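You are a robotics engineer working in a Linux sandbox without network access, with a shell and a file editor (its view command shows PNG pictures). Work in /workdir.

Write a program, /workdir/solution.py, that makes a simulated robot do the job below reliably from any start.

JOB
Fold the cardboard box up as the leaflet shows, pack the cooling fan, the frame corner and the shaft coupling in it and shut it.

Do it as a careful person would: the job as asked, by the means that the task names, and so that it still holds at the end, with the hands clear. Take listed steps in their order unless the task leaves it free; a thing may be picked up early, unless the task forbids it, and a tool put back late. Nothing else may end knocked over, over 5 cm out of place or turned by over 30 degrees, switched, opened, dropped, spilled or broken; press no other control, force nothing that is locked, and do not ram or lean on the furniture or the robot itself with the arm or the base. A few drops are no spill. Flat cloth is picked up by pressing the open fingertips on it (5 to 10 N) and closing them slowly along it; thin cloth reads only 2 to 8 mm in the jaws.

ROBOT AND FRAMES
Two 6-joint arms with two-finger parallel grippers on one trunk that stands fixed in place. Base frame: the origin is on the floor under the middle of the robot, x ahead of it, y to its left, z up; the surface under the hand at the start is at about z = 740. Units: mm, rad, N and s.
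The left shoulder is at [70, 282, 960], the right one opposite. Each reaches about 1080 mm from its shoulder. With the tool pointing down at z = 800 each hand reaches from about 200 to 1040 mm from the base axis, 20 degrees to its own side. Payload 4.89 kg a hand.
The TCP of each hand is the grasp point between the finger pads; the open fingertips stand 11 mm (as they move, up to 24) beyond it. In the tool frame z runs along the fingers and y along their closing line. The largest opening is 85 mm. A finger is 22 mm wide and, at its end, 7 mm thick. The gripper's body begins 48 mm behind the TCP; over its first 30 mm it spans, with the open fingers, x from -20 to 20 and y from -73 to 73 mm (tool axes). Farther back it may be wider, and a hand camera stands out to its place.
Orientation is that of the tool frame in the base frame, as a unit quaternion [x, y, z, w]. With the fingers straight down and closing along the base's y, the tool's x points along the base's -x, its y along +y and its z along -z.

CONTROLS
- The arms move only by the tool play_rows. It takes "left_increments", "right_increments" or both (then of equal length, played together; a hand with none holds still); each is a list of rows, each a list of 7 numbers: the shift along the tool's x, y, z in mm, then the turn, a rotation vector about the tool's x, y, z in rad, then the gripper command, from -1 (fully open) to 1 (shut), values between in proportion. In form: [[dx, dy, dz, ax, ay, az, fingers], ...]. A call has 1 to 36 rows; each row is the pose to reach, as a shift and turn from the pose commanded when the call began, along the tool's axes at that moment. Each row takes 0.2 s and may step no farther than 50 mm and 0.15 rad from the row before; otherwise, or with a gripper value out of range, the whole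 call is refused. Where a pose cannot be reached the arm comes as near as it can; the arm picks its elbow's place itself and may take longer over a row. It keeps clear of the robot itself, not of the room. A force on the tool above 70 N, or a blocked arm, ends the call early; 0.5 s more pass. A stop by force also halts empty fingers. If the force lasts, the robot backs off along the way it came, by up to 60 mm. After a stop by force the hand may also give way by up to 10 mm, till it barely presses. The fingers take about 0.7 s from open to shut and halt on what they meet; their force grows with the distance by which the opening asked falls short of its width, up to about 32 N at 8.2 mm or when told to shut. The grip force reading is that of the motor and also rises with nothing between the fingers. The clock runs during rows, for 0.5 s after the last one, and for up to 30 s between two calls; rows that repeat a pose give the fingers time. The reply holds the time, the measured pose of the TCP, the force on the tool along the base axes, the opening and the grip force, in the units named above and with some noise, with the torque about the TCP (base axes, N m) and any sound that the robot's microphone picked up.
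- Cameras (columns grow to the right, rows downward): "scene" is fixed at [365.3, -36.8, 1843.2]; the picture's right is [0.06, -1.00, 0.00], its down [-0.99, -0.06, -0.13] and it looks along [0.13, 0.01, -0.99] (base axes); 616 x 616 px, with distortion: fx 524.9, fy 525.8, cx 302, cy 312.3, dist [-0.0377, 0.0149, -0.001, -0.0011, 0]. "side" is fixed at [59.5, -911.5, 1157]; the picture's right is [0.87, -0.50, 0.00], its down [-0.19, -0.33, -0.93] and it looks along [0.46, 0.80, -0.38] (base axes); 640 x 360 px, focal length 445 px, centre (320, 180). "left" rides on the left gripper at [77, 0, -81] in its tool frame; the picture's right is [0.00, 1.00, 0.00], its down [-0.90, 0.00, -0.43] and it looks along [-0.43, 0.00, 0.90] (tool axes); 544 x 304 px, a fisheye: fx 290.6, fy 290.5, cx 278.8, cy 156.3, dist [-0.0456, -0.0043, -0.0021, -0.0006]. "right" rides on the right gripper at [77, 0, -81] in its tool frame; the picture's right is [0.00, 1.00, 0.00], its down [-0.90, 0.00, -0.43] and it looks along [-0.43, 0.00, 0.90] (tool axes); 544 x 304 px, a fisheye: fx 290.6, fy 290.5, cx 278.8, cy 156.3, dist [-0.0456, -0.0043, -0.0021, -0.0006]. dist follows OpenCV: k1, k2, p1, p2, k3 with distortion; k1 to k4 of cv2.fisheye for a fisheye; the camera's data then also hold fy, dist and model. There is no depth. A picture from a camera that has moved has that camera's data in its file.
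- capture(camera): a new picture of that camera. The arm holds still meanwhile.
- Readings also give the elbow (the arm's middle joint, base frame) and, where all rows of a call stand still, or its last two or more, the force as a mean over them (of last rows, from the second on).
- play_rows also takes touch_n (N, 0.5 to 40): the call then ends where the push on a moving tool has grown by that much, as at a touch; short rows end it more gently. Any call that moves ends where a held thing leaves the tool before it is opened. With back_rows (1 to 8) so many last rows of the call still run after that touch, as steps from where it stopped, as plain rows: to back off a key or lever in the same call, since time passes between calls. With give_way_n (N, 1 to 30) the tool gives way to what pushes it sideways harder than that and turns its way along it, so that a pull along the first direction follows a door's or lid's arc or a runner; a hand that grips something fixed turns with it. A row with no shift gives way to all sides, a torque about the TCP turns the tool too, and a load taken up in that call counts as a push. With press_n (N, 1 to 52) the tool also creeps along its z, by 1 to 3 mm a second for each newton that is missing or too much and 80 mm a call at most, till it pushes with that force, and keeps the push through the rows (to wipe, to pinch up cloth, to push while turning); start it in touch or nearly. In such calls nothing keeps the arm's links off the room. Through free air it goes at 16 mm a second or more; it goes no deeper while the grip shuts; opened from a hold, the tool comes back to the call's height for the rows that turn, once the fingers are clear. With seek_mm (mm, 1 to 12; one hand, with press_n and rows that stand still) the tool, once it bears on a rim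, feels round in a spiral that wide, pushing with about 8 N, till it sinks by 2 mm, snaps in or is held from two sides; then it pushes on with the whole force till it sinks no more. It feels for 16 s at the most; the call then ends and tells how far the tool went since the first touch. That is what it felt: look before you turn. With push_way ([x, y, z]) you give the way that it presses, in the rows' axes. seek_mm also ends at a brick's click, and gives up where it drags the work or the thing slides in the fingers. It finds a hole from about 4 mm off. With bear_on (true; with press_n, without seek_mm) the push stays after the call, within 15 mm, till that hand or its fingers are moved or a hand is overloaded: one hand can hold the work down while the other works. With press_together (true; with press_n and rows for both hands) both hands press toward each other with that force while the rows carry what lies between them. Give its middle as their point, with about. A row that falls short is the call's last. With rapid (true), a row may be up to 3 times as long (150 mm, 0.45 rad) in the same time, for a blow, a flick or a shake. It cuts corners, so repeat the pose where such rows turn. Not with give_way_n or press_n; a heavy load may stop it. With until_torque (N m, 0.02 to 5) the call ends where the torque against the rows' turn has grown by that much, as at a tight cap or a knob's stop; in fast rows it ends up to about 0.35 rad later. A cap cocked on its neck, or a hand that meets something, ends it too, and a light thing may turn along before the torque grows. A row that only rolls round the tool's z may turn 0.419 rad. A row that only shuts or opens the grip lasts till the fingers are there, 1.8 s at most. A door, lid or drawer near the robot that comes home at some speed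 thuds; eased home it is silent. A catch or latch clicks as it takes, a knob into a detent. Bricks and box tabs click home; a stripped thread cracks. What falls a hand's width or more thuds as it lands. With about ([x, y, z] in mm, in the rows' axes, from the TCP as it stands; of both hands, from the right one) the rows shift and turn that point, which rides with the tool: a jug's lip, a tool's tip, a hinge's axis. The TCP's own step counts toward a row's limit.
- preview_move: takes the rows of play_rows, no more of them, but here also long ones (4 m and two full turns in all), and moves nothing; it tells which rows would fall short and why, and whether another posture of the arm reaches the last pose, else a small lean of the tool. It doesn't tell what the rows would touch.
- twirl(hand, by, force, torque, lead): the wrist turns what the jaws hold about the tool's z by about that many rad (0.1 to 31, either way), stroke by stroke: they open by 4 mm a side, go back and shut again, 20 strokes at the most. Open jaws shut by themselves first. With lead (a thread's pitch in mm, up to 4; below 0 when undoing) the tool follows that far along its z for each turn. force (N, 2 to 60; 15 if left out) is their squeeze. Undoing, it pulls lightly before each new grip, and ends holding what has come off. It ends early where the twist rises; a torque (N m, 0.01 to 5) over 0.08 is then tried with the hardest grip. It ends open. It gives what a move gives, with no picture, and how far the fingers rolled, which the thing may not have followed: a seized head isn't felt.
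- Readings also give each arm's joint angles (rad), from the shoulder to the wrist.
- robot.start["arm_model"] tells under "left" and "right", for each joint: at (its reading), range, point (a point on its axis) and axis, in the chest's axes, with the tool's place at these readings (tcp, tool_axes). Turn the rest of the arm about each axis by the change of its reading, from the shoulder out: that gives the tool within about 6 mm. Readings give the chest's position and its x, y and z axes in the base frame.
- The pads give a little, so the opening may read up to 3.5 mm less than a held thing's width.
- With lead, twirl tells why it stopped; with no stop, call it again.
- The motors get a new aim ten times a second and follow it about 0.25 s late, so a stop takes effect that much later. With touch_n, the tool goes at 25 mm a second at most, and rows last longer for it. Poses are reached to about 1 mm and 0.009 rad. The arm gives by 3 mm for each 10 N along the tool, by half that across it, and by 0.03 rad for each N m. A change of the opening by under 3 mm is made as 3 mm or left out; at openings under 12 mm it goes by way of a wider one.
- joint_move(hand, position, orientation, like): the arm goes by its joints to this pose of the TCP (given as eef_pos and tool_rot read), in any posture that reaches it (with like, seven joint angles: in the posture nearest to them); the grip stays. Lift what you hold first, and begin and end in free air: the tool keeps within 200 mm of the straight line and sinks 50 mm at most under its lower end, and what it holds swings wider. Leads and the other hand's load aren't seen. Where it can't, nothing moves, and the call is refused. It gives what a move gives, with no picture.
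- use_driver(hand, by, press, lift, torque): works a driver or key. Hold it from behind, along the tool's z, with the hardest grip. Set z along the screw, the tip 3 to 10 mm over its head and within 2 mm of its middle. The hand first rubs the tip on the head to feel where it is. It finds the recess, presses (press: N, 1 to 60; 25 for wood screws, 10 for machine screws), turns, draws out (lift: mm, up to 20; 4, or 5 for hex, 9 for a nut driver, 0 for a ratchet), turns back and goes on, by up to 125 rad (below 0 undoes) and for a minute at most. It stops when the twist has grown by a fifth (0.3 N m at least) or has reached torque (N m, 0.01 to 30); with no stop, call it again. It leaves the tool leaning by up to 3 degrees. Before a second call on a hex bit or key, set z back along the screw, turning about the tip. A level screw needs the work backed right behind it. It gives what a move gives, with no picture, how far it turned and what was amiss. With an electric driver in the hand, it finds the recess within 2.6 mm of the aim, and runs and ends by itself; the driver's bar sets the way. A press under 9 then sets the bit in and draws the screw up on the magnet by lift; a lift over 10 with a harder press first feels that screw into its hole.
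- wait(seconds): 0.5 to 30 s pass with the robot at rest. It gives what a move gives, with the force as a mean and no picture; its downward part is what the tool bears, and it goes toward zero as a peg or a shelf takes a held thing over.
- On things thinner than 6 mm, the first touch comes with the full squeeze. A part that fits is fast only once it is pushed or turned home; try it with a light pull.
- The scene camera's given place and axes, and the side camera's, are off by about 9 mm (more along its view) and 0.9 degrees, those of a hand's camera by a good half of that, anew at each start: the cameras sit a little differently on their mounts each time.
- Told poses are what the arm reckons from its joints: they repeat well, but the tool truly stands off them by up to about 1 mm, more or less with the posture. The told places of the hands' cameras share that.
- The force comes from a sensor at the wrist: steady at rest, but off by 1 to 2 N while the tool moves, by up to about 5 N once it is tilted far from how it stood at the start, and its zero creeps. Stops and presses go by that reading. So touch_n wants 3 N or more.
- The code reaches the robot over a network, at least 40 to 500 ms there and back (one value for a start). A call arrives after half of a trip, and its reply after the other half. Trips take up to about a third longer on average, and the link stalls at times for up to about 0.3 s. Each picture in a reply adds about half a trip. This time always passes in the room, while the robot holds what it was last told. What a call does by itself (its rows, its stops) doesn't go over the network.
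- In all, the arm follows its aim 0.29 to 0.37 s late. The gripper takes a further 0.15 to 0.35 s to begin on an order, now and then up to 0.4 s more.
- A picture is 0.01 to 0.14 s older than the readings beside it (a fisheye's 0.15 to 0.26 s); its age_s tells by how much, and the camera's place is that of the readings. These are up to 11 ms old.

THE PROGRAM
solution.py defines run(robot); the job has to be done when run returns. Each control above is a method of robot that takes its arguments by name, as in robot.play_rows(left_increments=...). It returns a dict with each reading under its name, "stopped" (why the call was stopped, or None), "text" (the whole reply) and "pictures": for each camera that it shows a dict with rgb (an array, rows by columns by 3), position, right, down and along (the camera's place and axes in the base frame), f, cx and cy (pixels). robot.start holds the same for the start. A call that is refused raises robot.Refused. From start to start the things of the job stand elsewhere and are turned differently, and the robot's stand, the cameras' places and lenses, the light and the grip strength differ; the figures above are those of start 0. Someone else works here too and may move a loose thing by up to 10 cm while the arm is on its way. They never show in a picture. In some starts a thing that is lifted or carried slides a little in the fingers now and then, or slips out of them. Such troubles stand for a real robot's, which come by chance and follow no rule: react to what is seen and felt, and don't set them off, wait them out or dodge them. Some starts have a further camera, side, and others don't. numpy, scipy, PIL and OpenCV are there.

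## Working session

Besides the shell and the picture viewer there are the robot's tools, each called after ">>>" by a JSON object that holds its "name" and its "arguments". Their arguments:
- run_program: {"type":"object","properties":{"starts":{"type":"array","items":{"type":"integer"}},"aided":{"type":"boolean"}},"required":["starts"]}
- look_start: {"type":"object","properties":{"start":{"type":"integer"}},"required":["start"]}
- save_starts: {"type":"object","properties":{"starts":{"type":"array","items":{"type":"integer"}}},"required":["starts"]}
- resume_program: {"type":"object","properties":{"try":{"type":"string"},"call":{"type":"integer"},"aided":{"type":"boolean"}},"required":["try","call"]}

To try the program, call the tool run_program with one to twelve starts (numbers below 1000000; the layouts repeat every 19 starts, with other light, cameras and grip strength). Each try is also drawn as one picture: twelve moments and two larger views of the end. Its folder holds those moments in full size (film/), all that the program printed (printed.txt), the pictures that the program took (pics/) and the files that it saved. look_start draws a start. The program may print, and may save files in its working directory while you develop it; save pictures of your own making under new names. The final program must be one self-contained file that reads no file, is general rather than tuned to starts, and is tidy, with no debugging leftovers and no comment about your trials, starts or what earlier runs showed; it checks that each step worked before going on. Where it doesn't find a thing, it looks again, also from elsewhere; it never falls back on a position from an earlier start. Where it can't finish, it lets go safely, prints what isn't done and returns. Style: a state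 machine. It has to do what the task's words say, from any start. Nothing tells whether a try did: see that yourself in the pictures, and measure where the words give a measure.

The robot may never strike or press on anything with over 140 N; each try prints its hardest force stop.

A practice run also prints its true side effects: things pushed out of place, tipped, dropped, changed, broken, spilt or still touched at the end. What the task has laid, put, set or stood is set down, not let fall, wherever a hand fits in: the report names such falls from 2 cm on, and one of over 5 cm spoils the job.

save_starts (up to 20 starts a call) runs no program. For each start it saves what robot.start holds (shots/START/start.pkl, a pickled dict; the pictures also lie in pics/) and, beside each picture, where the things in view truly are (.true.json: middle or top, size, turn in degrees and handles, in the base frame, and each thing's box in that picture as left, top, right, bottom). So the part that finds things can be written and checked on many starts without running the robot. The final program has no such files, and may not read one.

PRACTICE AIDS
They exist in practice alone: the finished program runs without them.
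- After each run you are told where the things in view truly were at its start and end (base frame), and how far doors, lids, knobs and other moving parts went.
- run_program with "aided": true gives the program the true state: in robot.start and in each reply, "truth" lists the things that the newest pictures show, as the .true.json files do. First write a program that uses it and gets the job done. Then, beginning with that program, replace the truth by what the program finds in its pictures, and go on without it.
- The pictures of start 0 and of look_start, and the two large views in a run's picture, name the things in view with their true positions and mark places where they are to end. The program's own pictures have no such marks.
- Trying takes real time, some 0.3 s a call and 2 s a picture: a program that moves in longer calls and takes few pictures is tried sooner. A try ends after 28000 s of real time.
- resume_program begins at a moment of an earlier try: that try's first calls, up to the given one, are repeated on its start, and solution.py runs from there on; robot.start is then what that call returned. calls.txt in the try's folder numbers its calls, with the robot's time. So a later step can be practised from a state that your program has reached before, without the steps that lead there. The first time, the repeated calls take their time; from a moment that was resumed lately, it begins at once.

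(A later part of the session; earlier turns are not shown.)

```bash
cd /workdir; cat src/p1.py src/p2.py
```

```text
"""Folds a mailer box from its flat blank, packs three parts in it and shuts it.

Box frame: origin on the table under the middle of the box's floor, Y towards the front wall,
X towards the far side wall, z up.  Lengths are in mm, angles in degrees.
"""
import re
from collections import Counter, namedtuple
from enum import Enum, auto

import cv2
import numpy as np
from scipy.optimize import least_squares
from scipy.spatial.transform import Rotation

TABLE_Z = 740.0
HANDS = ("left", "right")
XX, YY, ZZ = np.eye(3)
SIDE = {"left": 1, "right": -1}
OTHER = {"left": "right", "right": "left"}


class Trouble(Exception):
    """A step did not work as it should."""


# ---------------------------------------------------------------------------------------------
# Geometry

def unit(v):
    return np.asarray(v, float) / np.linalg.norm(v)


def cs(deg):
    return np.cos(np.radians(deg)), np.sin(np.radians(deg))


def turn(axis, deg):
    return Rotation.from_rotvec(unit(axis) * np.radians(deg)).as_matrix()


def wrap(deg, period=360):
    return (deg + period / 2) % period - period / 2


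def placed(pose, points):
    """Points of the box frame in the base frame, for a box at pose = (x, y, turn)."""
    c, s = cs(pose[2])
    p = np.asarray(points, float)
    out = p.copy()
    out[..., 0] = pose[0] + c * p[..., 0] - s * p[..., 1]
    out[..., 1] = pose[1] + s * p[..., 0] + c * p[..., 1]
    if p.shape[-1] == 3:
        out[..., 2] += TABLE_Z
    return out


def rect(x0, x1, y0, y1):
    return np.array([(x0, y0), (x1, y0), (x1, y1), (x0, y1)], float)


def outline_points(polygon, spacing):
    """Evenly spread points on a polygon's edges, and the edges' directions there."""
    points, ways = [], []
    for a, b in zip(polygon, np.roll(polygon, -1, 0)):
        n = max(1, int(round(np.linalg.norm(b - a) / spacing)))
        points += [a + (b - a) * (k + 0.5) / n for k in range(n)]
        ways += [unit(b - a)] * n
    return np.array(points), np.array(ways)


CARD = 3.0
FLOOR_X, FLOOR_Y = 96.5, 81.5
WALL = 55.2
EAR_Y = 78.2
LID_X, LID = 92.0, 153.1
FLAP_Y = FLOOR_Y + WALL + LID


def make_panels():
    """name: (parent, outward way, the crease's distance along it, outline in the flat blank).

    Floor and back wall have the table for a parent: either may rise about the crease between them."""
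    panels = {
        "floor": (None, YY, -FLOOR_Y, rect(-FLOOR_X, FLOOR_X, -FLOOR_Y, FLOOR_Y)),
        "front": ("floor", YY, FLOOR_Y, rect(-97.5, 97.5, FLOOR_Y, 136.5)),
        "rim": ("front", YY, 136.5, rect(-93.3, 93.3, 136.5, 143.4)),
        "inner": ("rim", YY, 143.4, [(-93.3, 143.4), (93.3, 143.4), (91, 196.2), (71, 196.2),
                                     (68, 198.7), (38, 198.7), (35, 196.2), (-35, 196.2),
                                     (-38, 198.7), (-68, 198.7), (-71, 196.2), (-91, 196.2)]),
        "back": (None, -YY, FLOOR_Y, rect(-97, 97, -FLOOR_Y - WALL, -FLOOR_Y)),
        "lid": ("back", -YY, FLOOR_Y + WALL, rect(-LID_X, LID_X, -FLAP_Y, -FLOOR_Y - WALL)),
        "flap": ("lid", -YY, FLAP_Y, [(-87, -FLAP_Y), (87, -FLAP_Y), (75.5, -336), (-75.5, -336)]),
    }
    ear = np.array([(98, EAR_Y), (149.8, EAR_Y), (149.8, 118), (139.5, 138), (98, 138)])
    wing = np.array([(LID_X, -142), (108, -149.4), (121.5, -163.6), (138.8, -193), (138.8, -264.5),
                     (LID_X, -282.5)])
    for name, sx in (("far", 1), ("near", -1)):
        side = name + " side"
        panels[side] = ("floor", sx * XX, FLOOR_X, rect(FLOOR_X, 151.5, -EAR_Y, EAR_Y) * (sx, 1))
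        panels[name + " front ear"] = (side, YY, EAR_Y, ear * (sx, 1))
        panels[name + " back ear"] = (side, -YY, EAR_Y, ear * (sx, -1))
        panels[name + " wing"] = ("lid", sx * XX, LID_X, wing * (sx, 1))
    return {k: (*v[:3], np.c_[v[3], np.full(len(v[3]), CARD / 2)]) for k, v in panels.items()}


PANELS = make_panels()
EDGES = {name: outline_points(panel[3], 7) for name, panel in PANELS.items()}


def panel_frames(shape):
    """Turn and shift of each panel in the box frame; shape gives the creases' angles."""
    frames = {None: (np.eye(3), np.zeros(3))}
    for name, (parent, way, distance, _) in PANELS.items():
        R, t = frames[parent]
        if shape.get(name):
            hinge = way * distance + ZZ * CARD / 2
            fold = turn(np.cross(way, ZZ), shape[name])
            R, t = R @ fold, t + R @ (hinge - fold @ hinge)
        frames[name] = R, t
    return frames


def rocked(shape):
    """The same box rocked about its back crease: from its floor on to its lid, or back."""
    return {{"floor": "back", "back": "floor"}.get(name, name): angle for name, angle in shape.items()}


def panel_outlines(shape):
    """Points round each panel, in the box frame."""
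    frames = panel_frames(shape)
    return [EDGES[name][0] @ frames[name][0].T + frames[name][1] for name in PANELS]


# ---------------------------------------------------------------------------------------------
# Seeing

def sample(image, uv):
    uv = np.asarray(uv, np.float32)
    grid = uv if uv.ndim == 3 else uv[None]
    out = cv2.remap(image, grid[..., 0], grid[..., 1], cv2.INTER_LINEAR)
    return out if uv.ndim == 3 else out[0]


def fill(mask, polygon, value=1):
    cv2.fillPoly(mask, [np.round(np.asarray(polygon) * 16).astype(np.int32)], value, shift=4)


def disc(radius):
    return cv2.getStructuringElement(cv2.MORPH_ELLIPSE, (2 * radius + 1,) * 2)


class Camera:
    """What is learnt of a camera: the error of its mount (mm, mrad) and the colour of white in it."""

    def __init__(self, name):
        self.name, self.fix, self.tint = name, np.zeros(6), None
        self.spread = [9, 9, 14, 12, 12, 12] if name == "scene" else [4, 4, 5, 7, 7, 7]


class View:
    """A picture, scaled so that the card is white, with the place it was taken from."""

    def __init__(self, camera, picture):
        self.camera, self.data = camera, picture
        self.position = np.array(picture["position"], float)
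        self.axes = np.array([picture[k] for k in ("right", "down", "along")], float)
        rgb = np.asarray(picture["rgb"], np.float32)
        least = cv2.blur(rgb, (5, 5)).min(2)
        white = np.median(rgb[least >= np.percentile(least, 97)], 0)
        self.white = white if camera.tint is None else camera.tint * (white / camera.tint).max()
        self.rgb = (rgb / self.white).astype(np.float32)
        smooth = cv2.GaussianBlur(self.rgb, (0, 0), 0.6)
        low, high = smooth.min(2), smooth.max(2)
        neutral = np.minimum(low / 0.4, 1) - 2.5 * (high - low) / (high + 0.1)
        self.card = low - high / 2 + neutral / 2
        self.lit = (high > 0.25).astype(np.float32)
        self.whiteness = np.clip((neutral - 0.68) * 5, -1, 1) * self.lit

    def colours(self):
        """Brightness, and how much bluer and greener than red each pixel is (log ratios)."""
        r, g, b = cv2.split(cv2.GaussianBlur(self.rgb, (0, 0), 1) + 0.02)
        return np.maximum(np.maximum(r, g), b), np.log(b / r), np.log(g / r)

    def project(self, points, fix=None):
        fix = self.camera.fix if fix is None else fix
        d = (np.asarray(points, float) - self.position) @ self.axes.T - fix[:3]
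        x, y, z = np.moveaxis(d @ Rotation.from_rotvec(fix[3:] / 1000).as_matrix(), -1, 0)
        data = self.data
        k = data.get("dist", np.zeros(5))
        if data.get("model") == "fisheye":
            r = np.maximum(np.hypot(x, y), 1e-9)
            t = np.minimum(np.arctan2(r, z), 1.45)
            scale = t * (1 + t**2 * (k[0] + t**2 * (k[1] + t**2 * (k[2] + t**2 * k[3])))) / r
            a, b = x * scale, y * scale
        else:
            z = np.maximum(z, np.hypot(x, y) / 1.3)
            a, b = x / z, y / z
            r2 = a * a + b * b
            g = 1 + r2 * (k[0] + r2 * (k[1] + r2 * k[4]))
            a, b = (a * g + 2 * k[2] * a * b + k[3] * (r2 + 2 * a * a),
                    b * g + k[2] * (r2 + 2 * b * b) + 2 * k[3] * a * b)
        return np.stack([data["cx"] + data["f"] * a, data["cy"] + data.get("fy", data["f"]) * b], -1)

    def from_above(self, image, centre, reach, cell, height=0):
        """The image laid on a level plane: rows run along the base's y, columns along its x."""
        steps = np.arange(-reach, reach + cell / 2, cell)
        x, y = np.meshgrid(centre[0] + steps, centre[1] + steps)
        return sample(image, self.project(np.stack([x, y, 0 * x + TABLE_Z + height], -1)))

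    def cast(self, points):
        """Where points of the base frame seem to lie on the table."""
        ray = points - self.position
        return (self.position + ray * (TABLE_Z - self.position[2]) / ray[:, 2:])[:, :2]

    def facing(self, pose, axes, point):
        """The sine of the angle at which a panel is seen; negative from its outer side."""
        return unit(self.position - placed(pose, point)) @ turn(ZZ, pose[2]) @ axes[:, 2]

    def box_mask(self, shape, pose):
        mask = np.zeros(self.card.shape, np.uint8)
        for outline in panel_outlines(shape):
            fill(mask, self.project(placed(pose, outline)))
        return mask

    def shown(self, shape, pose):
        """Where neither the box nor the camera's own fingers hide the table."""
        shown = 1 - cv2.dilate(self.box_mask(shape, pose), disc(3))
        if self.camera.name in HANDS:
            rows, columns = np.indices(shown.shape)
            shown *= (rows < 190) | ((abs(columns - self.data["cx"]) < 75) & (rows < 285))
        return shown.astype(np.float32)


def search_box(views, shape, guess, reach, sweep):
    """Coarse pose of the box near a guess, by matching its silhouette with what is card-white."""
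    cell, half = 4, 90
    plans = [view.from_above(view.whiteness, guess, reach + half * cell, cell, CARD) for view in views]
    outlines = panel_outlines(shape)
    best = (-np.inf, guess)
    for angle in guess[2] + np.arange(-sweep, sweep + 1, 3):
        scores = 0
        for view, plan in zip(views, plans):
            inside = np.zeros((2 * half + 1,) * 2, np.uint8)
            for outline in outlines:
                seen = view.cast(placed((guess[0], guess[1], angle), outline))
                fill(inside, (seen - guess[:2]) / cell + half)
            ring = cv2.dilate(inside, disc(5)) - inside
            template = inside / max(inside.sum(), 1) - ring / max(ring.sum(), 1)
            scores = scores + cv2.matchTemplate(plan, template.astype(np.float32), cv2.TM_CCORR)
        _, score, _, at = cv2.minMaxLoc(scores)
        if score > best[0]:
            best = (score, np.r_[guess[:2] + np.array(at) * cell - reach, wrap(angle)])
    return best[1]


def scan_crease(views, shape, pose, name, angles):
    """The angle of one crease at which the box's silhouette best covers what is card-white."""
    scores = [sum((view.whiteness * view.box_mask({**shape, name: angle}, pose)).sum() for view in views)
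              for angle in angles]
    return angles[int(np.argmax(scores))]


class EdgeMatch:
    """Points of the box's silhouette in a view, each with the card's edge found near it."""

    def __init__(self, view, shape, pose, span):
        self.view = view
        frames = panel_frames(shape)
        mask = view.box_mask(shape, pose)
        names, flat, at, normals = [], [], [], []
        for name, (points, ways) in EDGES.items():
            R, t = frames[name]
            facing = view.facing(pose, R, points.mean(0) @ R.T + t)
            if abs(facing) > 0.15 and name != "floor":
                face = points + ZZ * np.sign(facing) * CARD / 2
                seen, ahead = (view.project(placed(pose, p @ R.T + t)) for p in (face, face + ways))
                normal = (ahead - seen)[:, ::-1] * (1, -1)
                normal /= np.linalg.norm(normal, axis=1, keepdims=True).clip(1e-6)
                names += [name] * len(points)
                flat.append(face)
                at.append(seen)
                normals.append(normal * np.sign(cv2.contourArea(seen.astype(np.float32), oriented=True)))
        flat, at, normals = np.vstack(flat), np.vstack(at), np.vstack(normals)

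        def along_normal(image, steps):
            return sample(image, at[:, None] + np.asarray(steps)[:, None] * normals[:, None])

        keep = along_normal(mask, [2.5, 4, 6]).max(1) == 0
        keep &= along_normal(mask, [-2.5, -4]).min(1) == 1
        keep &= along_normal(view.lit, [-4, -2, 2, 4]).min(1) > 0.9
        steps = np.arange(-span - 2, span + 2.1, 0.5)
        profile = along_normal(view.card, steps)
        fall = sum(profile[:, k:k - 8 or None] * w
                   for k, w in enumerate([0.2, 0.3, 0.3, 0.2, 0, -0.2, -0.3, -0.3, -0.2]))
        steps = steps[4:-4]
        rows = np.arange(len(at))
        i = np.argmax((fall * (1 - 0.3 * (steps / span) ** 2))[:, 1:-1], 1) + 1
        before, peak, after = (fall[rows, i + k] for k in (-1, 0, 1))
        offset = steps[i] + np.clip(0.25 * (after - before) / (2 * peak - before - after).clip(1e-6), -0.5, 0.5)
        self.expected = keep.sum()
        keep &= peak > 0.15
        self.names, self.flat, self.normals = np.array(names)[keep], flat[keep], normals[keep]
        self.found = (at + offset[:, None] * normals)[keep]

    def errors(self, frames, pose, fix=None):
        points = self.flat.copy()
        for name in set(self.names):
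            rows = self.names == name
            points[rows] = points[rows] @ frames[name][0].T + frames[name][1]
        return ((self.view.project(placed(pose, points), fix) - self.found) * self.normals).sum(1)


class BoxFit:
    """Pose and crease angles that best explain the box's edges in some views.

    The mounts of the cameras in `calibrate` are corrected along with them.  `quality` is the
    share of the silhouette that lies on edges of card."""

    def __init__(self, views, shape, pose, calibrate=(), spans=(12, 6, 3)):
        bent = [name for name in shape if shape[name]]
        usual = np.r_[[shape[name] for name in bent], np.zeros(6 * len(calibrate))]
        spread = np.concatenate([[2.0] * len(bent)] + [camera.spread for camera in calibrate])
        values = np.concatenate([pose, usual[:len(bent)]] + [camera.fix for camera in calibrate])

        def unpack(v):
            return v[:3], {**shape, **dict(zip(bent, v[3:]))}, dict(zip(calibrate, v[3 + len(bent):].reshape(-1, 6)))

        def errors(v, scale):
            at, angles, fixes = unpack(v)
            frames = panel_frames(angles)
            e = np.concatenate([m.errors(frames, at, fixes.get(m.view.camera)) for m in matches])
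            soft = np.sign(e) * scale * np.sqrt(np.log1p((e / scale) ** 2))
            return np.r_[soft, (v[3:] - usual) / spread, (v[:3] - pose) / 50]

        self.pose, self.shape = np.array(pose, float), dict(shape)
        for span in spans:
            matches = [EdgeMatch(view, self.shape, self.pose, span) for view in views]
            values = least_squares(errors, values, args=(span / 3,), max_nfev=8, ftol=1e-3).x
            self.pose, self.shape, fixes = unpack(values)
            for camera, fix in fixes.items():
                camera.fix = fix
        frames = panel_frames(self.shape)
        matched = np.array([(abs(m.errors(frames, self.pose)) < 1.5).sum() for m in matches])
        expected = np.array([m.expected for m in matches])
        self.qualities = matched / np.maximum(expected, 50)
        self.quality = matched.sum() / max(expected.sum(), 50)


# `level` is the fingertips' height over the ground as they shut, `held` the opening with the part
# in them and `sure` the score at which it counts as seen.  The corner is pinched above its base
# plate, by the wall that lies between the fingers.
Part = namedtuple("Part", "name size height level held slot sure")
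FAN = Part("cooling fan", 40, 20, 1.5, (34, 44), (50, -4), 0.52)
CORNER = Part("frame corner", 42, 28, 10, (2.5, 12), (-2, -4), 0.39)
COUPLING = Part("shaft coupling", 25, 30, 1.5, (19, 33), (-52, -4), 0.55)
PARTS = (FAN, CORNER, COUPLING)
FALLEN = {"size": 44, "held": (2.5, 47)}
BOARD = (260, 110)
Sighting = namedtuple("Sighting", "score at turn")


def ramp(values, zero, one):
    return np.clip((values - zero) / (one - zero), 0, 1).astype(np.float32)


def mean_over(plan, region):
    return cv2.matchTemplate(plan, (region / region.sum()).astype(np.float32), cv2.TM_CCORR)


def find_board(views, shape, pose):
    """The board that the parts lie on: a pale oblong, less brown than the wood all round it."""
    cell, half, centre, reach, sums = 5, 30, placed(pose, (30, 300)), 380, 0
    for view in views:
        value, blue, green = view.colours()
        brown = ramp(blue / min(np.percentile(blue, 35), -0.3), 0.5, 0.8)
        pale = (1 - brown) * ramp(green, 0.25, 0.15) * ramp(value, 0.2, 0.3)
        layers = np.dstack([pale, brown, np.ones_like(pale)]) * view.shown(shape, pose)[..., None]
        sums = sums + view.from_above(layers, centre, reach + half * cell, cell)
    inside, around, _ = cv2.split(sums / sums[..., 2:].clip(1))
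    x, y = np.meshgrid(*[np.arange(-half, half + 1) * cell] * 2)
    best = Sighting(-np.inf, centre, 0)
    for angle in range(0, 180, 6):
        c, s = cs(angle)
        edge = np.maximum(abs(c * x + s * y) - BOARD[0] / 2, abs(c * y - s * x) - BOARD[1] / 2)
        _, score, _, at = cv2.minMaxLoc(mean_over(inside, edge < -3) * mean_over(around, abs(edge - 10) < 5))
        if score > best.score:
            best = Sighting(score, centre + np.array(at) * cell - reach, angle)
    return best


class PartFinder:
    """Scores each spot of the table round a centre for how much it looks like one of the parts."""

    CELL, HALF, STAND = 1.5, 24, 7

    def __init__(self, view, shown, centre, reach):
        self.view, self.shown, self.centre = view, shown, np.asarray(centre[:2], float)
        self.reach = self.CELL * round(reach / self.CELL)
        value, blue, green = view.colours()
        wood = min(np.percentile(blue, 35), -0.3)
        self.light = np.clip(np.log(value / np.median(value)), -1.1, 0.4).astype(np.float32)
        bluish = self.plan(cv2.erode(blue * (green < blue + 0.03) * (value > 0.3), disc(2)), 0)
        board = np.percentile(bluish[bluish > 0.02], 80) if (bluish > 0.02).sum() > 400 else 0.16
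        self.grey = (ramp(blue, 0.72 * wood, 0.5 * wood) * ramp(green, 0.25, 0.15)
                     * ramp(blue, 0.75 * board - 0.005, 0.4 * board - 0.01))
        self.red = np.maximum(ramp(green - blue / 2, -0.08, -0.2), ramp(green, -0.32, -0.46))
        self.x, self.y = np.meshgrid(*[np.arange(-self.HALF, self.HALF + 1) * self.CELL] * 2)
        self.radius = np.hypot(self.x, self.y)

    def plan(self, feature, *heights):
        """A feature from above, as far as it shows at all of these heights."""
        reach = self.reach + self.HALF * self.CELL
        return np.min([self.view.from_above(feature * self.shown, self.centre, reach, self.CELL, self.STAND + z)
                       for z in heights], 0)

    def squares(self):
        for angle in range(-45, 45, 3):
            c, s = cs(angle)
            yield angle, c * self.x + s * self.y, c * self.y - s * self.x

    def fan(self):
        """A pale hub among black blades, in a dark square frame with four bright screws."""
        light = self.plan(self.light, FAN.height)
        hub = mean_over(light, self.radius < 7) - mean_over(light, abs(self.radius - 14) < 4)
        spots = cv2.morphologyEx(light, cv2.MORPH_TOPHAT, disc(3))
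        for angle, a, b in self.squares():
            yield angle, 0.6 * hub + 0.5 * mean_over(spots, np.hypot(abs(a) - 16.3, abs(b) - 16.3) < 2)

    def corner(self):
        """A pale grey square that ends on all four sides."""
        around = (self.plan(self.grey, 3, 14) + self.plan(self.grey, 3, 14, CORNER.height)) / 2
        body = around * (1 - self.plan(ramp(self.light, -0.6, -0.9), 20))
        around += 0.7 * (1 - self.plan(np.ones_like(self.grey), 3, 14))
        for angle, a, b in self.squares():
            extent = np.maximum(abs(a), abs(b))
            inside = ramp(extent - CORNER.size / 2, self.CELL / 2, -self.CELL / 2)
            rim = (1 - inside) * (extent < CORNER.size / 2 + 6)
            sides = [mean_over(around, rim * (way == extent)) for way in (a, -a, b, -b)]
            yield angle, mean_over(body, inside) - 0.6 * np.mean(sides, 0) - 0.4 * np.max(sides, 0)

    def coupling(self):
        """A grey disc with a dark bore, over a thin red ring."""
        light, grey = self.plan(self.light, COUPLING.height), self.plan(self.grey, COUPLING.height)
        red = self.plan(self.red, COUPLING.height / 2)
        bore = mean_over(light, abs(self.radius - 8.5) < 2.5) - mean_over(light, self.radius < 3.3)
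        top = mean_over(grey, self.radius < 12.5) - mean_over(grey, abs(self.radius - 15.5) < 2.5)
        ringed = 0.45 + 0.55 * ramp(mean_over(red, self.radius < 18), 0, 0.05)
        band = ramp(mean_over(red, np.exp(-(self.radius / 9) ** 2)), 0, 0.4)
        thin = ramp(mean_over(red, self.radius < 34), 0.14, 0.07)
        yield 0, thin * (ringed * (0.5 * bore.clip(0, 1) + 0.4 * top.clip(0, 1)) + 0.3 * band)

    def stray(self, part, possible):
        """A part lying in any way: the nearest blob of its size and colours at a possible spot."""
        coloured = np.maximum(self.grey, ramp(self.light, -0.6, -0.9) if part is FAN else self.red)
        plan = self.plan(coloured, 12)[self.HALF:-self.HALF, self.HALF:-self.HALF]
        blobs = cv2.morphologyEx((plan > 0.5).astype(np.uint8), cv2.MORPH_CLOSE, disc(2))
        blobs = cv2.morphologyEx(blobs, cv2.MORPH_OPEN, disc(3))
        best = Sighting(0, self.centre, 0)
        for contour in cv2.findContours(blobs, cv2.RETR_EXTERNAL, cv2.CHAIN_APPROX_SIMPLE)[0]:
            middle, sides, angle = cv2.minAreaRect(contour)
            at = self.centre + np.array(middle) * self.CELL - self.reach
            score = 1 - 0.35 * np.linalg.norm(at - self.centre) / self.reach
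            sized = 12 < min(sides) * self.CELL and 18 < max(sides) * self.CELL < 75
            if sized and score > best.score and possible(at):
                best = Sighting(score, at, wrap(angle, 90))
        return best

    def find(self, part):
        best = Sighting(-np.inf, self.centre, 0)
        for angle, scores in {FAN: self.fan, CORNER: self.corner, COUPLING: self.coupling}[part]():
            _, score, _, at = cv2.minMaxLoc(scores)
            if score > best.score:
                best = Sighting(score, self.centre + np.array(at) * self.CELL - self.reach, angle)
        return best


class Contents:
    """Where the box's plain floor shows the fine detail of things lying on it."""

    X, Y = np.meshgrid(np.arange(-110.0, 111), np.arange(-90.0, 91))

    def __init__(self, view, pose):
        floor = sample(view.rgb.mean(2), view.project(placed(pose, np.dstack([self.X, self.Y, 0 * self.X + CARD]))))
        fine, coarse = (cv2.GaussianBlur(np.log(floor + 0.2), (0, 0), sigma) for sigma in (1.3, 3))
        self.detail = (abs(fine - coarse) > 0.045) & (abs(self.X - 5) < 79) & (abs(self.Y - 4) < 62)

    def gained(self, earlier):
        return (self.detail & (cv2.dilate(earlier.detail.astype(np.uint8), disc(5)) == 0)).sum() > 130

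    def free_slot(self, part):
        """The spot nearest to the part's own slot where it and the fingers have room."""
        def cost(x):
            taken = (abs(self.X - x) < part.size / 2 + 3) & (abs(self.Y - part.slot[1]) < part.size / 2 + 16)
            return (self.detail & taken).sum() + abs(x - part.slot[0])

        return min(range(-56, 57, 2), key=cost), part.slot[1]


class Site:
    """A map of the table: where it has been seen to be bare."""

    CELL, CORNER, SIZE = 4.0, np.array([0.0, -1000.0]), (500, 300)

    def __init__(self):
        rows, columns = np.indices(self.SIZE)
        self.points = np.stack([columns, rows], -1) * self.CELL + self.CORNER
        self.bare = np.zeros(self.SIZE, np.uint8)
        self.under_box = np.zeros(self.SIZE, np.uint8)

    def add(self, view):
        value, blue, green = view.colours()
        wood = (blue < -0.2) & (blue > -0.95) & (green < -0.04) & (green > -0.36) & (value > 0.42)
        mat = (green > 0.25) & (blue < green + 0.03) & (value > 0.2)
        seen = sample((wood | mat).astype(np.float32),
                      view.project(np.dstack([self.points, np.full(self.SIZE, TABLE_Z)])))
        near = np.linalg.norm(self.points - view.position[:2], axis=2) < 1.7 * (view.position[2] - TABLE_Z)
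        self.bare |= cv2.morphologyEx(((seen > 0.5) & near).astype(np.uint8), cv2.MORPH_OPEN, disc(1))

    def add_blank(self, pose):
        for outline in panel_outlines({}):
            fill(self.under_box, (placed(pose, outline)[:, :2] - self.CORNER) / self.CELL)

    def depth(self, mask):
        """Distance from a region's border, positive inside."""
        inner, outer = (cv2.distanceTransform(m.astype(np.uint8), cv2.DIST_L2, 5) for m in (mask, ~mask))
        return (inner - outer - np.where(mask, 0.5, -0.5)).astype(np.float32) * self.CELL

    def update(self):
        free = cv2.morphologyEx(self.bare | self.under_box, cv2.MORPH_CLOSE, disc(2))
        labels = cv2.connectedComponents(free)[1]
        free = labels == np.bincount(labels[self.under_box > 0]).argmax()
        table = np.zeros(self.SIZE, np.uint8)
        cv2.fillConvexPoly(table, cv2.convexHull(cv2.findNonZero(self.bare * free)), 1)
        before_edge = (np.cumsum(cv2.erode(table, disc(2)), 1) == 0) & table.any(1, keepdims=True)
        self.room, self.footing = self.depth(free | before_edge), self.depth(table > 0)

    def least(self, field, poses, points):
        """For each pose of the box, the least of a field over points of the box frame."""
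        at = placed(np.asarray(poses, float).T[:, :, None], np.broadcast_to(points, (len(poses), *points.shape)))
        return sample(field, (at - self.CORNER) / self.CELL).min(1)
```

```bash
cd /workdir; cat src/p3.py
```

```text
# ---------------------------------------------------------------------------------------------
# Moving the arms

# A waypoint in the box frame: the middle between the fingertips, the tool's axes, the opening and
# the least number of rows to get there.  What is left out stays as it is.
To = namedtuple("To", "tip axes width rows", defaults=(None, None, None, 1))
REST = To(rows=3)
DOWN = np.diag([-1.0, 1.0, -1.0])
CROSS = {"left": turn(ZZ, -90) @ DOWN, "right": turn(ZZ, 90) @ DOWN}


def lean(way, deg):
    """The turn that tilts a tool so that its body moves towards a level way."""
    return turn(np.cross(ZZ, way), deg)


def finger_length(width):
    """How far the fingertips stand beyond the TCP: they swing on links as they close."""
    link, spread = 57.4, 36.8
    return 11 + np.sqrt(link**2 - (spread - (85 - width) / 2) ** 2) - np.sqrt(link**2 - spread**2)


class Arms:
    """Plays fingertip paths that are given in a frame lying on the table."""

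    HAND, LINK, OFFSET, STRETCH, ROLL = 262, 100, 134, 815, 173

    def __init__(self, robot):
        self.robot, self.reading = robot, robot.start
        self.frame = np.zeros(3)
        self.clicks = 0
        self.aims = {hand: (*self.measured(hand), float(np.clip(self.width(hand), 0, 85))) for hand in HANDS}
        chest, model = robot.start["chest position"], robot.start["arm_model"]
        self.bases = {hand: np.add(chest, model[hand]["point"][0]) for hand in HANDS}

    def measured(self, hand):
        return (np.array(self.reading[hand + "_eef_pos"], float),
                Rotation.from_quat(self.reading[hand + "_tool_rot"]).as_matrix())

    def sync(self, hand):
        self.aims[hand] = (*self.measured(hand), self.aims[hand][2])

    def in_frame(self, position, axes, width):
        back = turn(ZZ, -self.frame[2])
        tip = position + axes[:, 2] * finger_length(width) - (*self.frame[:2], TABLE_Z)
        return To(back @ tip, back @ axes, width)

    def now(self, hand):
        return self.in_frame(*self.measured(hand), self.aims[hand][2])

    def width(self, hand):
        return self.reading[hand + "_width"]

    def force(self, hand):
        return turn(ZZ, -self.frame[2]) @ self.reading[hand + "_contact_force"]

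    def poses(self, hand, path, step, angle_step=0.13):
        """The TCP's poses in the base frame, row by row."""
        rows = []
        tip, axes, width, _ = self.in_frame(*self.aims[hand])
        for to in path:
            shift = np.zeros(3) if to.tip is None else np.subtract(to.tip, tip)
            swing = np.zeros(3) if to.axes is None else Rotation.from_matrix(axes.T @ to.axes).as_rotvec()
            opening = width if to.width is None else to.width
            n = int(max(to.rows, np.ceil(np.linalg.norm(shift) / step), np.ceil(np.linalg.norm(swing) / angle_step)))
            for k in np.arange(1, n + 1) / n:
                R = turn(ZZ, self.frame[2]) @ axes @ Rotation.from_rotvec(swing * k).as_matrix()
                reach = finger_length(width + (opening - width) * k)
                rows.append((placed(self.frame, tip + shift * k) - R[:, 2] * reach, R, opening))
            tip, axes, width = tip + shift, axes @ Rotation.from_rotvec(swing).as_matrix(), opening
        return rows

    def padded(self, paths, *steps):
        poses = {hand: self.poses(hand, path, *steps) for hand, path in paths.items()}
        n = max(map(len, poses.values()))
        return {hand: rows + rows[-1:] * (n - len(rows)) for hand, rows in poses.items()}, n

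    def increments(self, poses, rows=slice(None)):
        arguments = {}
        for hand in poses:
            start, axes, _ = self.aims[hand]
            arguments[hand + "_increments"] = [
                np.r_[axes.T @ (p - start), Rotation.from_matrix(axes.T @ R).as_rotvec(), 1 - w / 42.5].tolist()
                for p, R, w in poses[hand][rows]]
        return arguments

    def play(self, paths, step=33, exact=True, carrying=False, **options):
        """Plays {hand: path}.  Tells whether a touch ended it; any other stop is trouble."""
        poses, n = self.padded(paths, step)
        done = 0
        while done < n:
            self.reading = self.robot.play_rows(**self.increments(poses, slice(done, done + 36)), **options)
            text, stopped = self.reading["text"], self.reading["stopped"]
            self.clicks += sum(line.count("click") for line in text.splitlines() if line.startswith("heard"))
            row = re.search(r"stopped in row (\d+)", text)
            played = int(row[1]) if row else min(36, n - done)
            short = max(map(float, re.findall(r"short by ([\d.]+) mm", text)), default=None)
            for hand in poses:
                self.aims[hand] = poses[hand][done + played - 1]
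                if stopped or short is not None or "press_n" in options:
                    self.sync(hand)
            if exact and short is not None and short > 3:
                raise Trouble("a pose is out of reach")
            if stopped and "as much as was asked" in text:
                return True
            if stopped and (carrying or "held thing left" not in text):
                raise Trouble(stopped)
            done += max(played - 1, 1) if stopped else played
            if short is not None and done < n:
                raise Trouble("the way is out of reach")
        return False

    def move(self, hand, *path, **options):
        return self.play({hand: path}, **options)

    def travel(self, paths):
        """A quick move through free air, which ends at rest."""
        for hand in paths:
            self.sync(hand)
        self.play({hand: [*path, To(rows=2)] for hand, path in paths.items()}, step=42, exact=False)
        for hand in paths:
            self.sync(hand)

    def lower(self, hand, *path, **options):
        """A move that has to meet nothing."""
        if self.move(hand, *path, touch_n=5, **options):
            raise Trouble(f"something is in the way of the {hand} hand")

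    def feel(self, hand, to, **options):
        """Goes on gently till the hand touches; gives the pose there."""
        if not self.move(hand, to, touch_n=3.5, step=2, **options):
            raise Trouble(f"the {hand} hand felt nothing")
        return self.now(hand)

    def press(self, hand, force, path=(To(rows=6),), way=-ZZ, **options):
        self.sync(hand)
        push_way = (self.now(hand).axes.T @ way).tolist()
        self.move(hand, *path, press_n=force, push_way=push_way, **options)

    def grip(self, hand, low, high, what):
        self.move(hand, To(width=0), REST, To(rows=2))
        self.check_grip(hand, low, high, what)

    def check_grip(self, hand, low, high, what):
        if not low <= self.width(hand) <= high:
            raise Trouble(f"the {what} is not in the {hand} hand")

    def slack(self, hand, to, frames):
        """For each place of the frame, about how many mm a pose lies within the arm's limits: its
        stretch, the range of its last joint and its distance from both arms' bases."""
        frames = np.asarray(frames, float)
        turns = Rotation.from_euler("z", frames[:, 2:], degrees=True)
        x, z = turns.apply(to.axes[:, 0].copy()), turns.apply(to.axes[:, 2].copy())
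        wrist = placed(frames.T, np.tile(to.tip, (len(frames), 1))) - self.HAND * z
        own, other = wrist - self.bases[hand], wrist - self.bases[OTHER[hand]]
        radius = np.hypot(own[:, 0], own[:, 1]).clip(self.OFFSET)
        heading = np.arctan2(own[:, 1], own[:, 0]) + SIDE[hand] * np.arcsin(self.OFFSET / radius)
        across = np.c_[-np.sin(heading), np.cos(heading), 0 * heading]
        link = np.cross(z, across)
        link /= np.linalg.norm(link, axis=1, keepdims=True).clip(1e-6)
        forearm_end = own + SIDE[hand] * self.OFFSET * across - self.LINK * link
        usual = np.degrees(np.arctan2(-to.axes[1, 0], -to.axes[0, 0]))
        roll = np.degrees(np.arctan2((np.cross(link, x) * z).sum(1), -(link * x).sum(1)))
        return np.min([self.STRETCH - np.linalg.norm(forearm_end, axis=1),
                       3 * (self.ROLL - abs(usual + wrap(roll - usual))),
                       wrist[:, 0] - 170, radius - 270, np.hypot(other[:, 0], other[:, 1]) - 262], 0)

    def can_reach(self, frame, paths):
        """Asks the robot whether it could play these paths on a box lying at another place."""
        here, self.frame = self.frame, np.asarray(frame, float)
        arguments = self.increments(self.padded(paths, np.inf, np.inf)[0])
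        self.frame = here
        try:
            return "fall short" not in self.robot.preview_move(**arguments)["text"]
        except self.robot.Refused:
            return False


# ---------------------------------------------------------------------------------------------
# How each crease is worked

class Hold(namedtuple("Hold", "hand y tilt force")):
    """Shut fingertips pinning the card to the table, leaning away from the other hand."""

    def at(self, height):
        """So high above the spot; a spot on the lid rises in an arc about the back wall's crease."""
        y = self.y
        if y < -FLOOR_Y:
            y = -FLOOR_Y - np.sqrt(max((y + FLOOR_Y) ** 2 - height**2, 0))
        return To(np.array([0, y, height]), lean(YY * SIDE[self.hand], self.tilt) @ DOWN, 0)


class Fold:
    """A flat panel that one finger's pad first lifts by its edge, and then bends past its aim."""

    WIDTH = 30

    def __init__(self, name, hand, axes, offset, lift, radius, bend, dwell, rest, strokes=1):
        _, self.way, self.crease, outline = PANELS[name]
        self.length = (outline @ self.way).max() - self.crease
        self.name, self.hand, self.axes, self.offset = name, hand, axes, offset
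        self.lift, self.radius, self.bend, self.dwell, self.rest = lift, radius, bend, dwell, rest
        self.strokes = strokes

    def pad(self, out, up, tilt=0, rows=1):
        """The outer finger's tip so far out from the crease and up from the table."""
        R = lean(self.way, tilt)
        tip = self.way * (self.crease + out) + self.offset + ZZ * up - R @ self.way * self.WIDTH / 2
        return To(tip, R @ self.axes, self.WIDTH, rows)

    def pad_of(self, pose):
        across = pose.axes[:, 1]
        tip = pose.tip + across * np.sign(across @ self.way) * self.WIDTH / 2
        return tip @ self.way - self.crease, tip[2]

    def pushing(self, angle):
        """The pad behind the panel as that stands at an angle."""
        (c, s), length = cs(angle), self.length
        if angle > 90:
            return self.pad(self.radius * c + 1.5 * s, 1.5 + self.radius * s - 1.5 * c)
        inward = np.interp(angle, [30, 60, 90], [3, 6, 0])
        under = np.interp(angle, [30, 60, 90], [7, 11, length - self.radius])
        return self.pad((length - inward) * c + 1.5 * s, 1.5 + length * s - under,
                        np.interp(angle, [30, 90], [20, 0]))

    def key_poses(self):
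        return [self.pad(self.length + 8, 100, 8), self.pad(self.length + 9, 2, 20),
                self.pushing(40), self.pushing(90), self.pushing(self.bend)]

    def probe(self):
        return (self.way * (self.crease + self.length + 10) + self.offset)[:2]


def ear_pose(sx, sy, angle, width=0, height=41):
    """Fingers astride the ear at the corner (sx, sy), as that stands at an angle."""
    c, s = cs(angle)
    return To((sx * (FLOOR_X - 45 * s), sy * (EAR_Y + 45 * c), height), turn(ZZ, sx * sy * (angle - 90)) @ DOWN, width)


def ear_key_poses(sy):
    return [ear_pose(1, sy, -30, 45), ear_pose(1, sy, 70), ear_pose(1, sy, 158), ear_pose(1, sy, 90),
            ear_pose(-1, sy, 90), ear_pose(-1, sy, -30, 45), ear_pose(-1, sy, 70), ear_pose(-1, sy, 158)]


def peg_pose(y, z, tilt, width, rows=1):
    """Open fingers over the front wall, given by the tip of the inner one."""
    R = lean(YY, tilt)
    return To(np.array([0, y, z]) + R @ YY * width / 2, R @ DOWN, width, rows)


def on_lid(back, lid, along, inward):
    """(Y, z) of a point that is so far along the lid and off its inner face."""
    (cb, sb), (c, s) = cs(back), cs(back + lid)
    return (-FLOOR_Y - WALL * cb - along * c + inward * s, 1.5 + WALL * sb + along * s + inward * c)


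def tipped(to, angle):
    """Where a hand that holds a wall goes as the floor is tipped up about its back edge."""
    R, hinge = turn(XX, angle), np.array([0, -FLOOR_Y, CARD / 2])
    return To(hinge + R @ (to.tip - hinge), R @ to.axes)


def push_pose(back, lid, gap=0):
    """Shut fingertips of the right hand behind the lid: near its edge while it lies low, so that
    the hand's body clears both it and the table."""
    tilt = np.interp(back + lid, [37, 65, 105, 180], [75, 60, 50, 25])
    along = np.interp(back + lid, [30, 50, 70], [122, 105, 60])
    y, z = on_lid(back, lid, along, -1.5 - gap - 7 * abs(cs(tilt + back + lid - 90)[0]))
    return To((0, y, max(z, 47)), lean(-YY, tilt) @ DOWN, 0)


def cup_pose(lid, gap=0, rows=1):
    """The right hand with one fingertip behind the back wall and the other on the lid."""
    upper, lower = np.array(on_lid(90, lid, 55, -1.5 - gap)), np.array([-83.0 - gap, 38])
    dy, dz = upper - lower
    return To((0, *(upper + lower) / 2), lean(-YY, np.degrees(np.arctan2(dz, dy))) @ DOWN, np.hypot(dy, dz), rows)


def front_pose(y, z, rows=1):
    """The left hand's open fingers, side by side, with their inner edges at (Y, z)."""
    c, s = cs(28)
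    return To((0, y + 11 * c, z - 11 * s), lean(YY, 28) @ CROSS["left"], 60, rows)


def flap_pose(lid, flap, rows=1):
    """The left hand's fingers behind the lid's flap."""
    c, s = cs(flap)
    return front_pose(*on_lid(90, lid, LID + 20 * c + 1.5 * s, 20 * s - 1.5 * c), rows)


FAR_SIDE = Fold("far side", "right", CROSS["right"], -20 * YY, 32, 44, 174, 6, (75, 110), 2)
NEAR_SIDE = Fold("near side", "left", CROSS["left"], 20 * YY, 32, 44, 174, 6, (75, 110), 2)
INNER_WALL = Fold("inner", "left", DOWN, 0 * XX, 50, 44, 90, 0, None)
FAR_WING = Fold("far wing", "right", CROSS["right"], -232 * YY, 36, 38, 176, 10, (88, 112))
NEAR_WING = Fold("near wing", "right", CROSS["right"], -232 * YY, 36, 38, 176, 10, (72, 112))
FLAP = Fold("flap", "right", DOWN, 35 * XX, 35, 37, 105, 2, (40, 80))


class State(Enum):
    SURVEY = auto()
    FAR_SIDE = auto()
    NEAR_SIDE = auto()
    BACK_EARS = auto()
    FRONT_EARS = auto()
    FRONT_WALL = auto()
    INNER_WALL = auto()
    BACK_WALL = auto()
    FAR_WING = auto()
    FLAP = auto()
    NEAR_WING = auto()
    STAND = auto()
    PACK = auto()
    SHUT = auto()
    DONE = auto()


# What a step needs of the box's place (bare zones, table under probes, poses within reach), how
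# the box is held meanwhile, and the creases' angles after it.
Task = namedtuple("Task", "hold zones probes poses result")


def fold_task(fold, hold, zone, result):
    return Task(hold, [zone], [fold.probe()], {fold.hand: fold.key_poses()}, result)


TABS = 2
SPRUNG = {"front": 50, "rim": 55, "inner": 55}
AJAR = {"back": 49, "lid": 43, "flap": 56}
HALF_SHUT = {"back": 85, "lid": 78, "flap": 95}
ON_LID = Hold("left", -170, 20, 45)
FRONT_TASK = Task(Hold("right", -45, 35, 40), [rect(-35, 35, 130, 250)], [INNER_WALL.probe()],
                  {"left": [INNER_WALL.pad(64, 2, 20), peg_pose(120, 85, 20, 60), peg_pose(52, 18, 0, 32)]},
                  {"front": 47, "rim": 27, "inner": 6})
FAR_GRIP = To(np.array([98, 0, 37]), CROSS["right"])
FRONT_GRIP = To(np.array([0, EAR_Y, 35]), DOWN)
TIPPING_GRIP = To(np.array([FLOOR_X, 25, 35]), lean(YY, 30) @ CROSS["right"])
TIPPING_POSES = {"left": [To(np.array([30, 370, 235]), DOWN)], "right": [tipped(TIPPING_GRIP, a) for a in (0, 30, 60, 90)]}
LID_ZONES = [rect(-100, 138, -300, -140), rect(-75, 75, -420, -300), rect(-60, 60, 80, 125)]
SHUT_POSES = {"left": [front_pose(83.5, 48)] * 3 + [front_pose(125, 185), flap_pose(44, 55), flap_pose(77, 122)],
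              "right": [To((0, -340, 160), lean(-YY, 60) @ DOWN, 0), push_pose(27, 0, 22),
                        push_pose(90, 15), cup_pose(42), cup_pose(58), cup_pose(77)]}
TASKS = {
    State.FAR_SIDE: fold_task(FAR_SIDE, Hold("left", 50, 35, 45), rect(140, 210, -75, 35),
                              {"far side": 88, "far front ear": -38, "far back ear": -38}),
    State.NEAR_SIDE: fold_task(NEAR_SIDE, Hold("right", -50, 35, 45), rect(-205, -140, -10, 50),
                               {"near side": 88, "near front ear": -38, "near back ear": -38}),
    State.BACK_EARS: Task(Hold("left", 50, 35, 20), [rect(-145, 145, -150, -60)], [],
                          {"right": ear_key_poses(-1)}, {"far back ear": 86, "near back ear": 86}),
    State.FRONT_EARS: Task(Hold("right", -45, 35, 20), [rect(-145, 145, 60, 150)], [],
                           {"left": ear_key_poses(1)}, {"far front ear": 86, "near front ear": 86}),
    State.FRONT_WALL: FRONT_TASK,
    State.INNER_WALL: FRONT_TASK._replace(result={"front": 90, "rim": 90, "inner": 90, "far side": 89, "near side": 89,
                                                  "far front ear": 90, "near front ear": 90}),
    State.BACK_WALL: Task(None, [rect(100, 140, 0, 70)], [], TIPPING_POSES, {"back": 33}),
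    State.FAR_WING: fold_task(FAR_WING, ON_LID, rect(130, 198, -285, -180), {"far wing": 97}),
    State.FLAP: fold_task(FLAP, ON_LID, rect(10, 60, -390, -330), {"flap": 55}),
    State.NEAR_WING: fold_task(NEAR_WING, ON_LID, rect(-195, -130, -260, -205), {"near wing": 97}),
    State.SHUT: Task(None, LID_ZONES, [], SHUT_POSES, {"back": 88, "lid": 91, "flap": 89}),
}


def key_poses(task):
    return {**task.poses, **({task.hold.hand: [task.hold.at(110), task.hold.at(5)]} if task.hold else {})}
```

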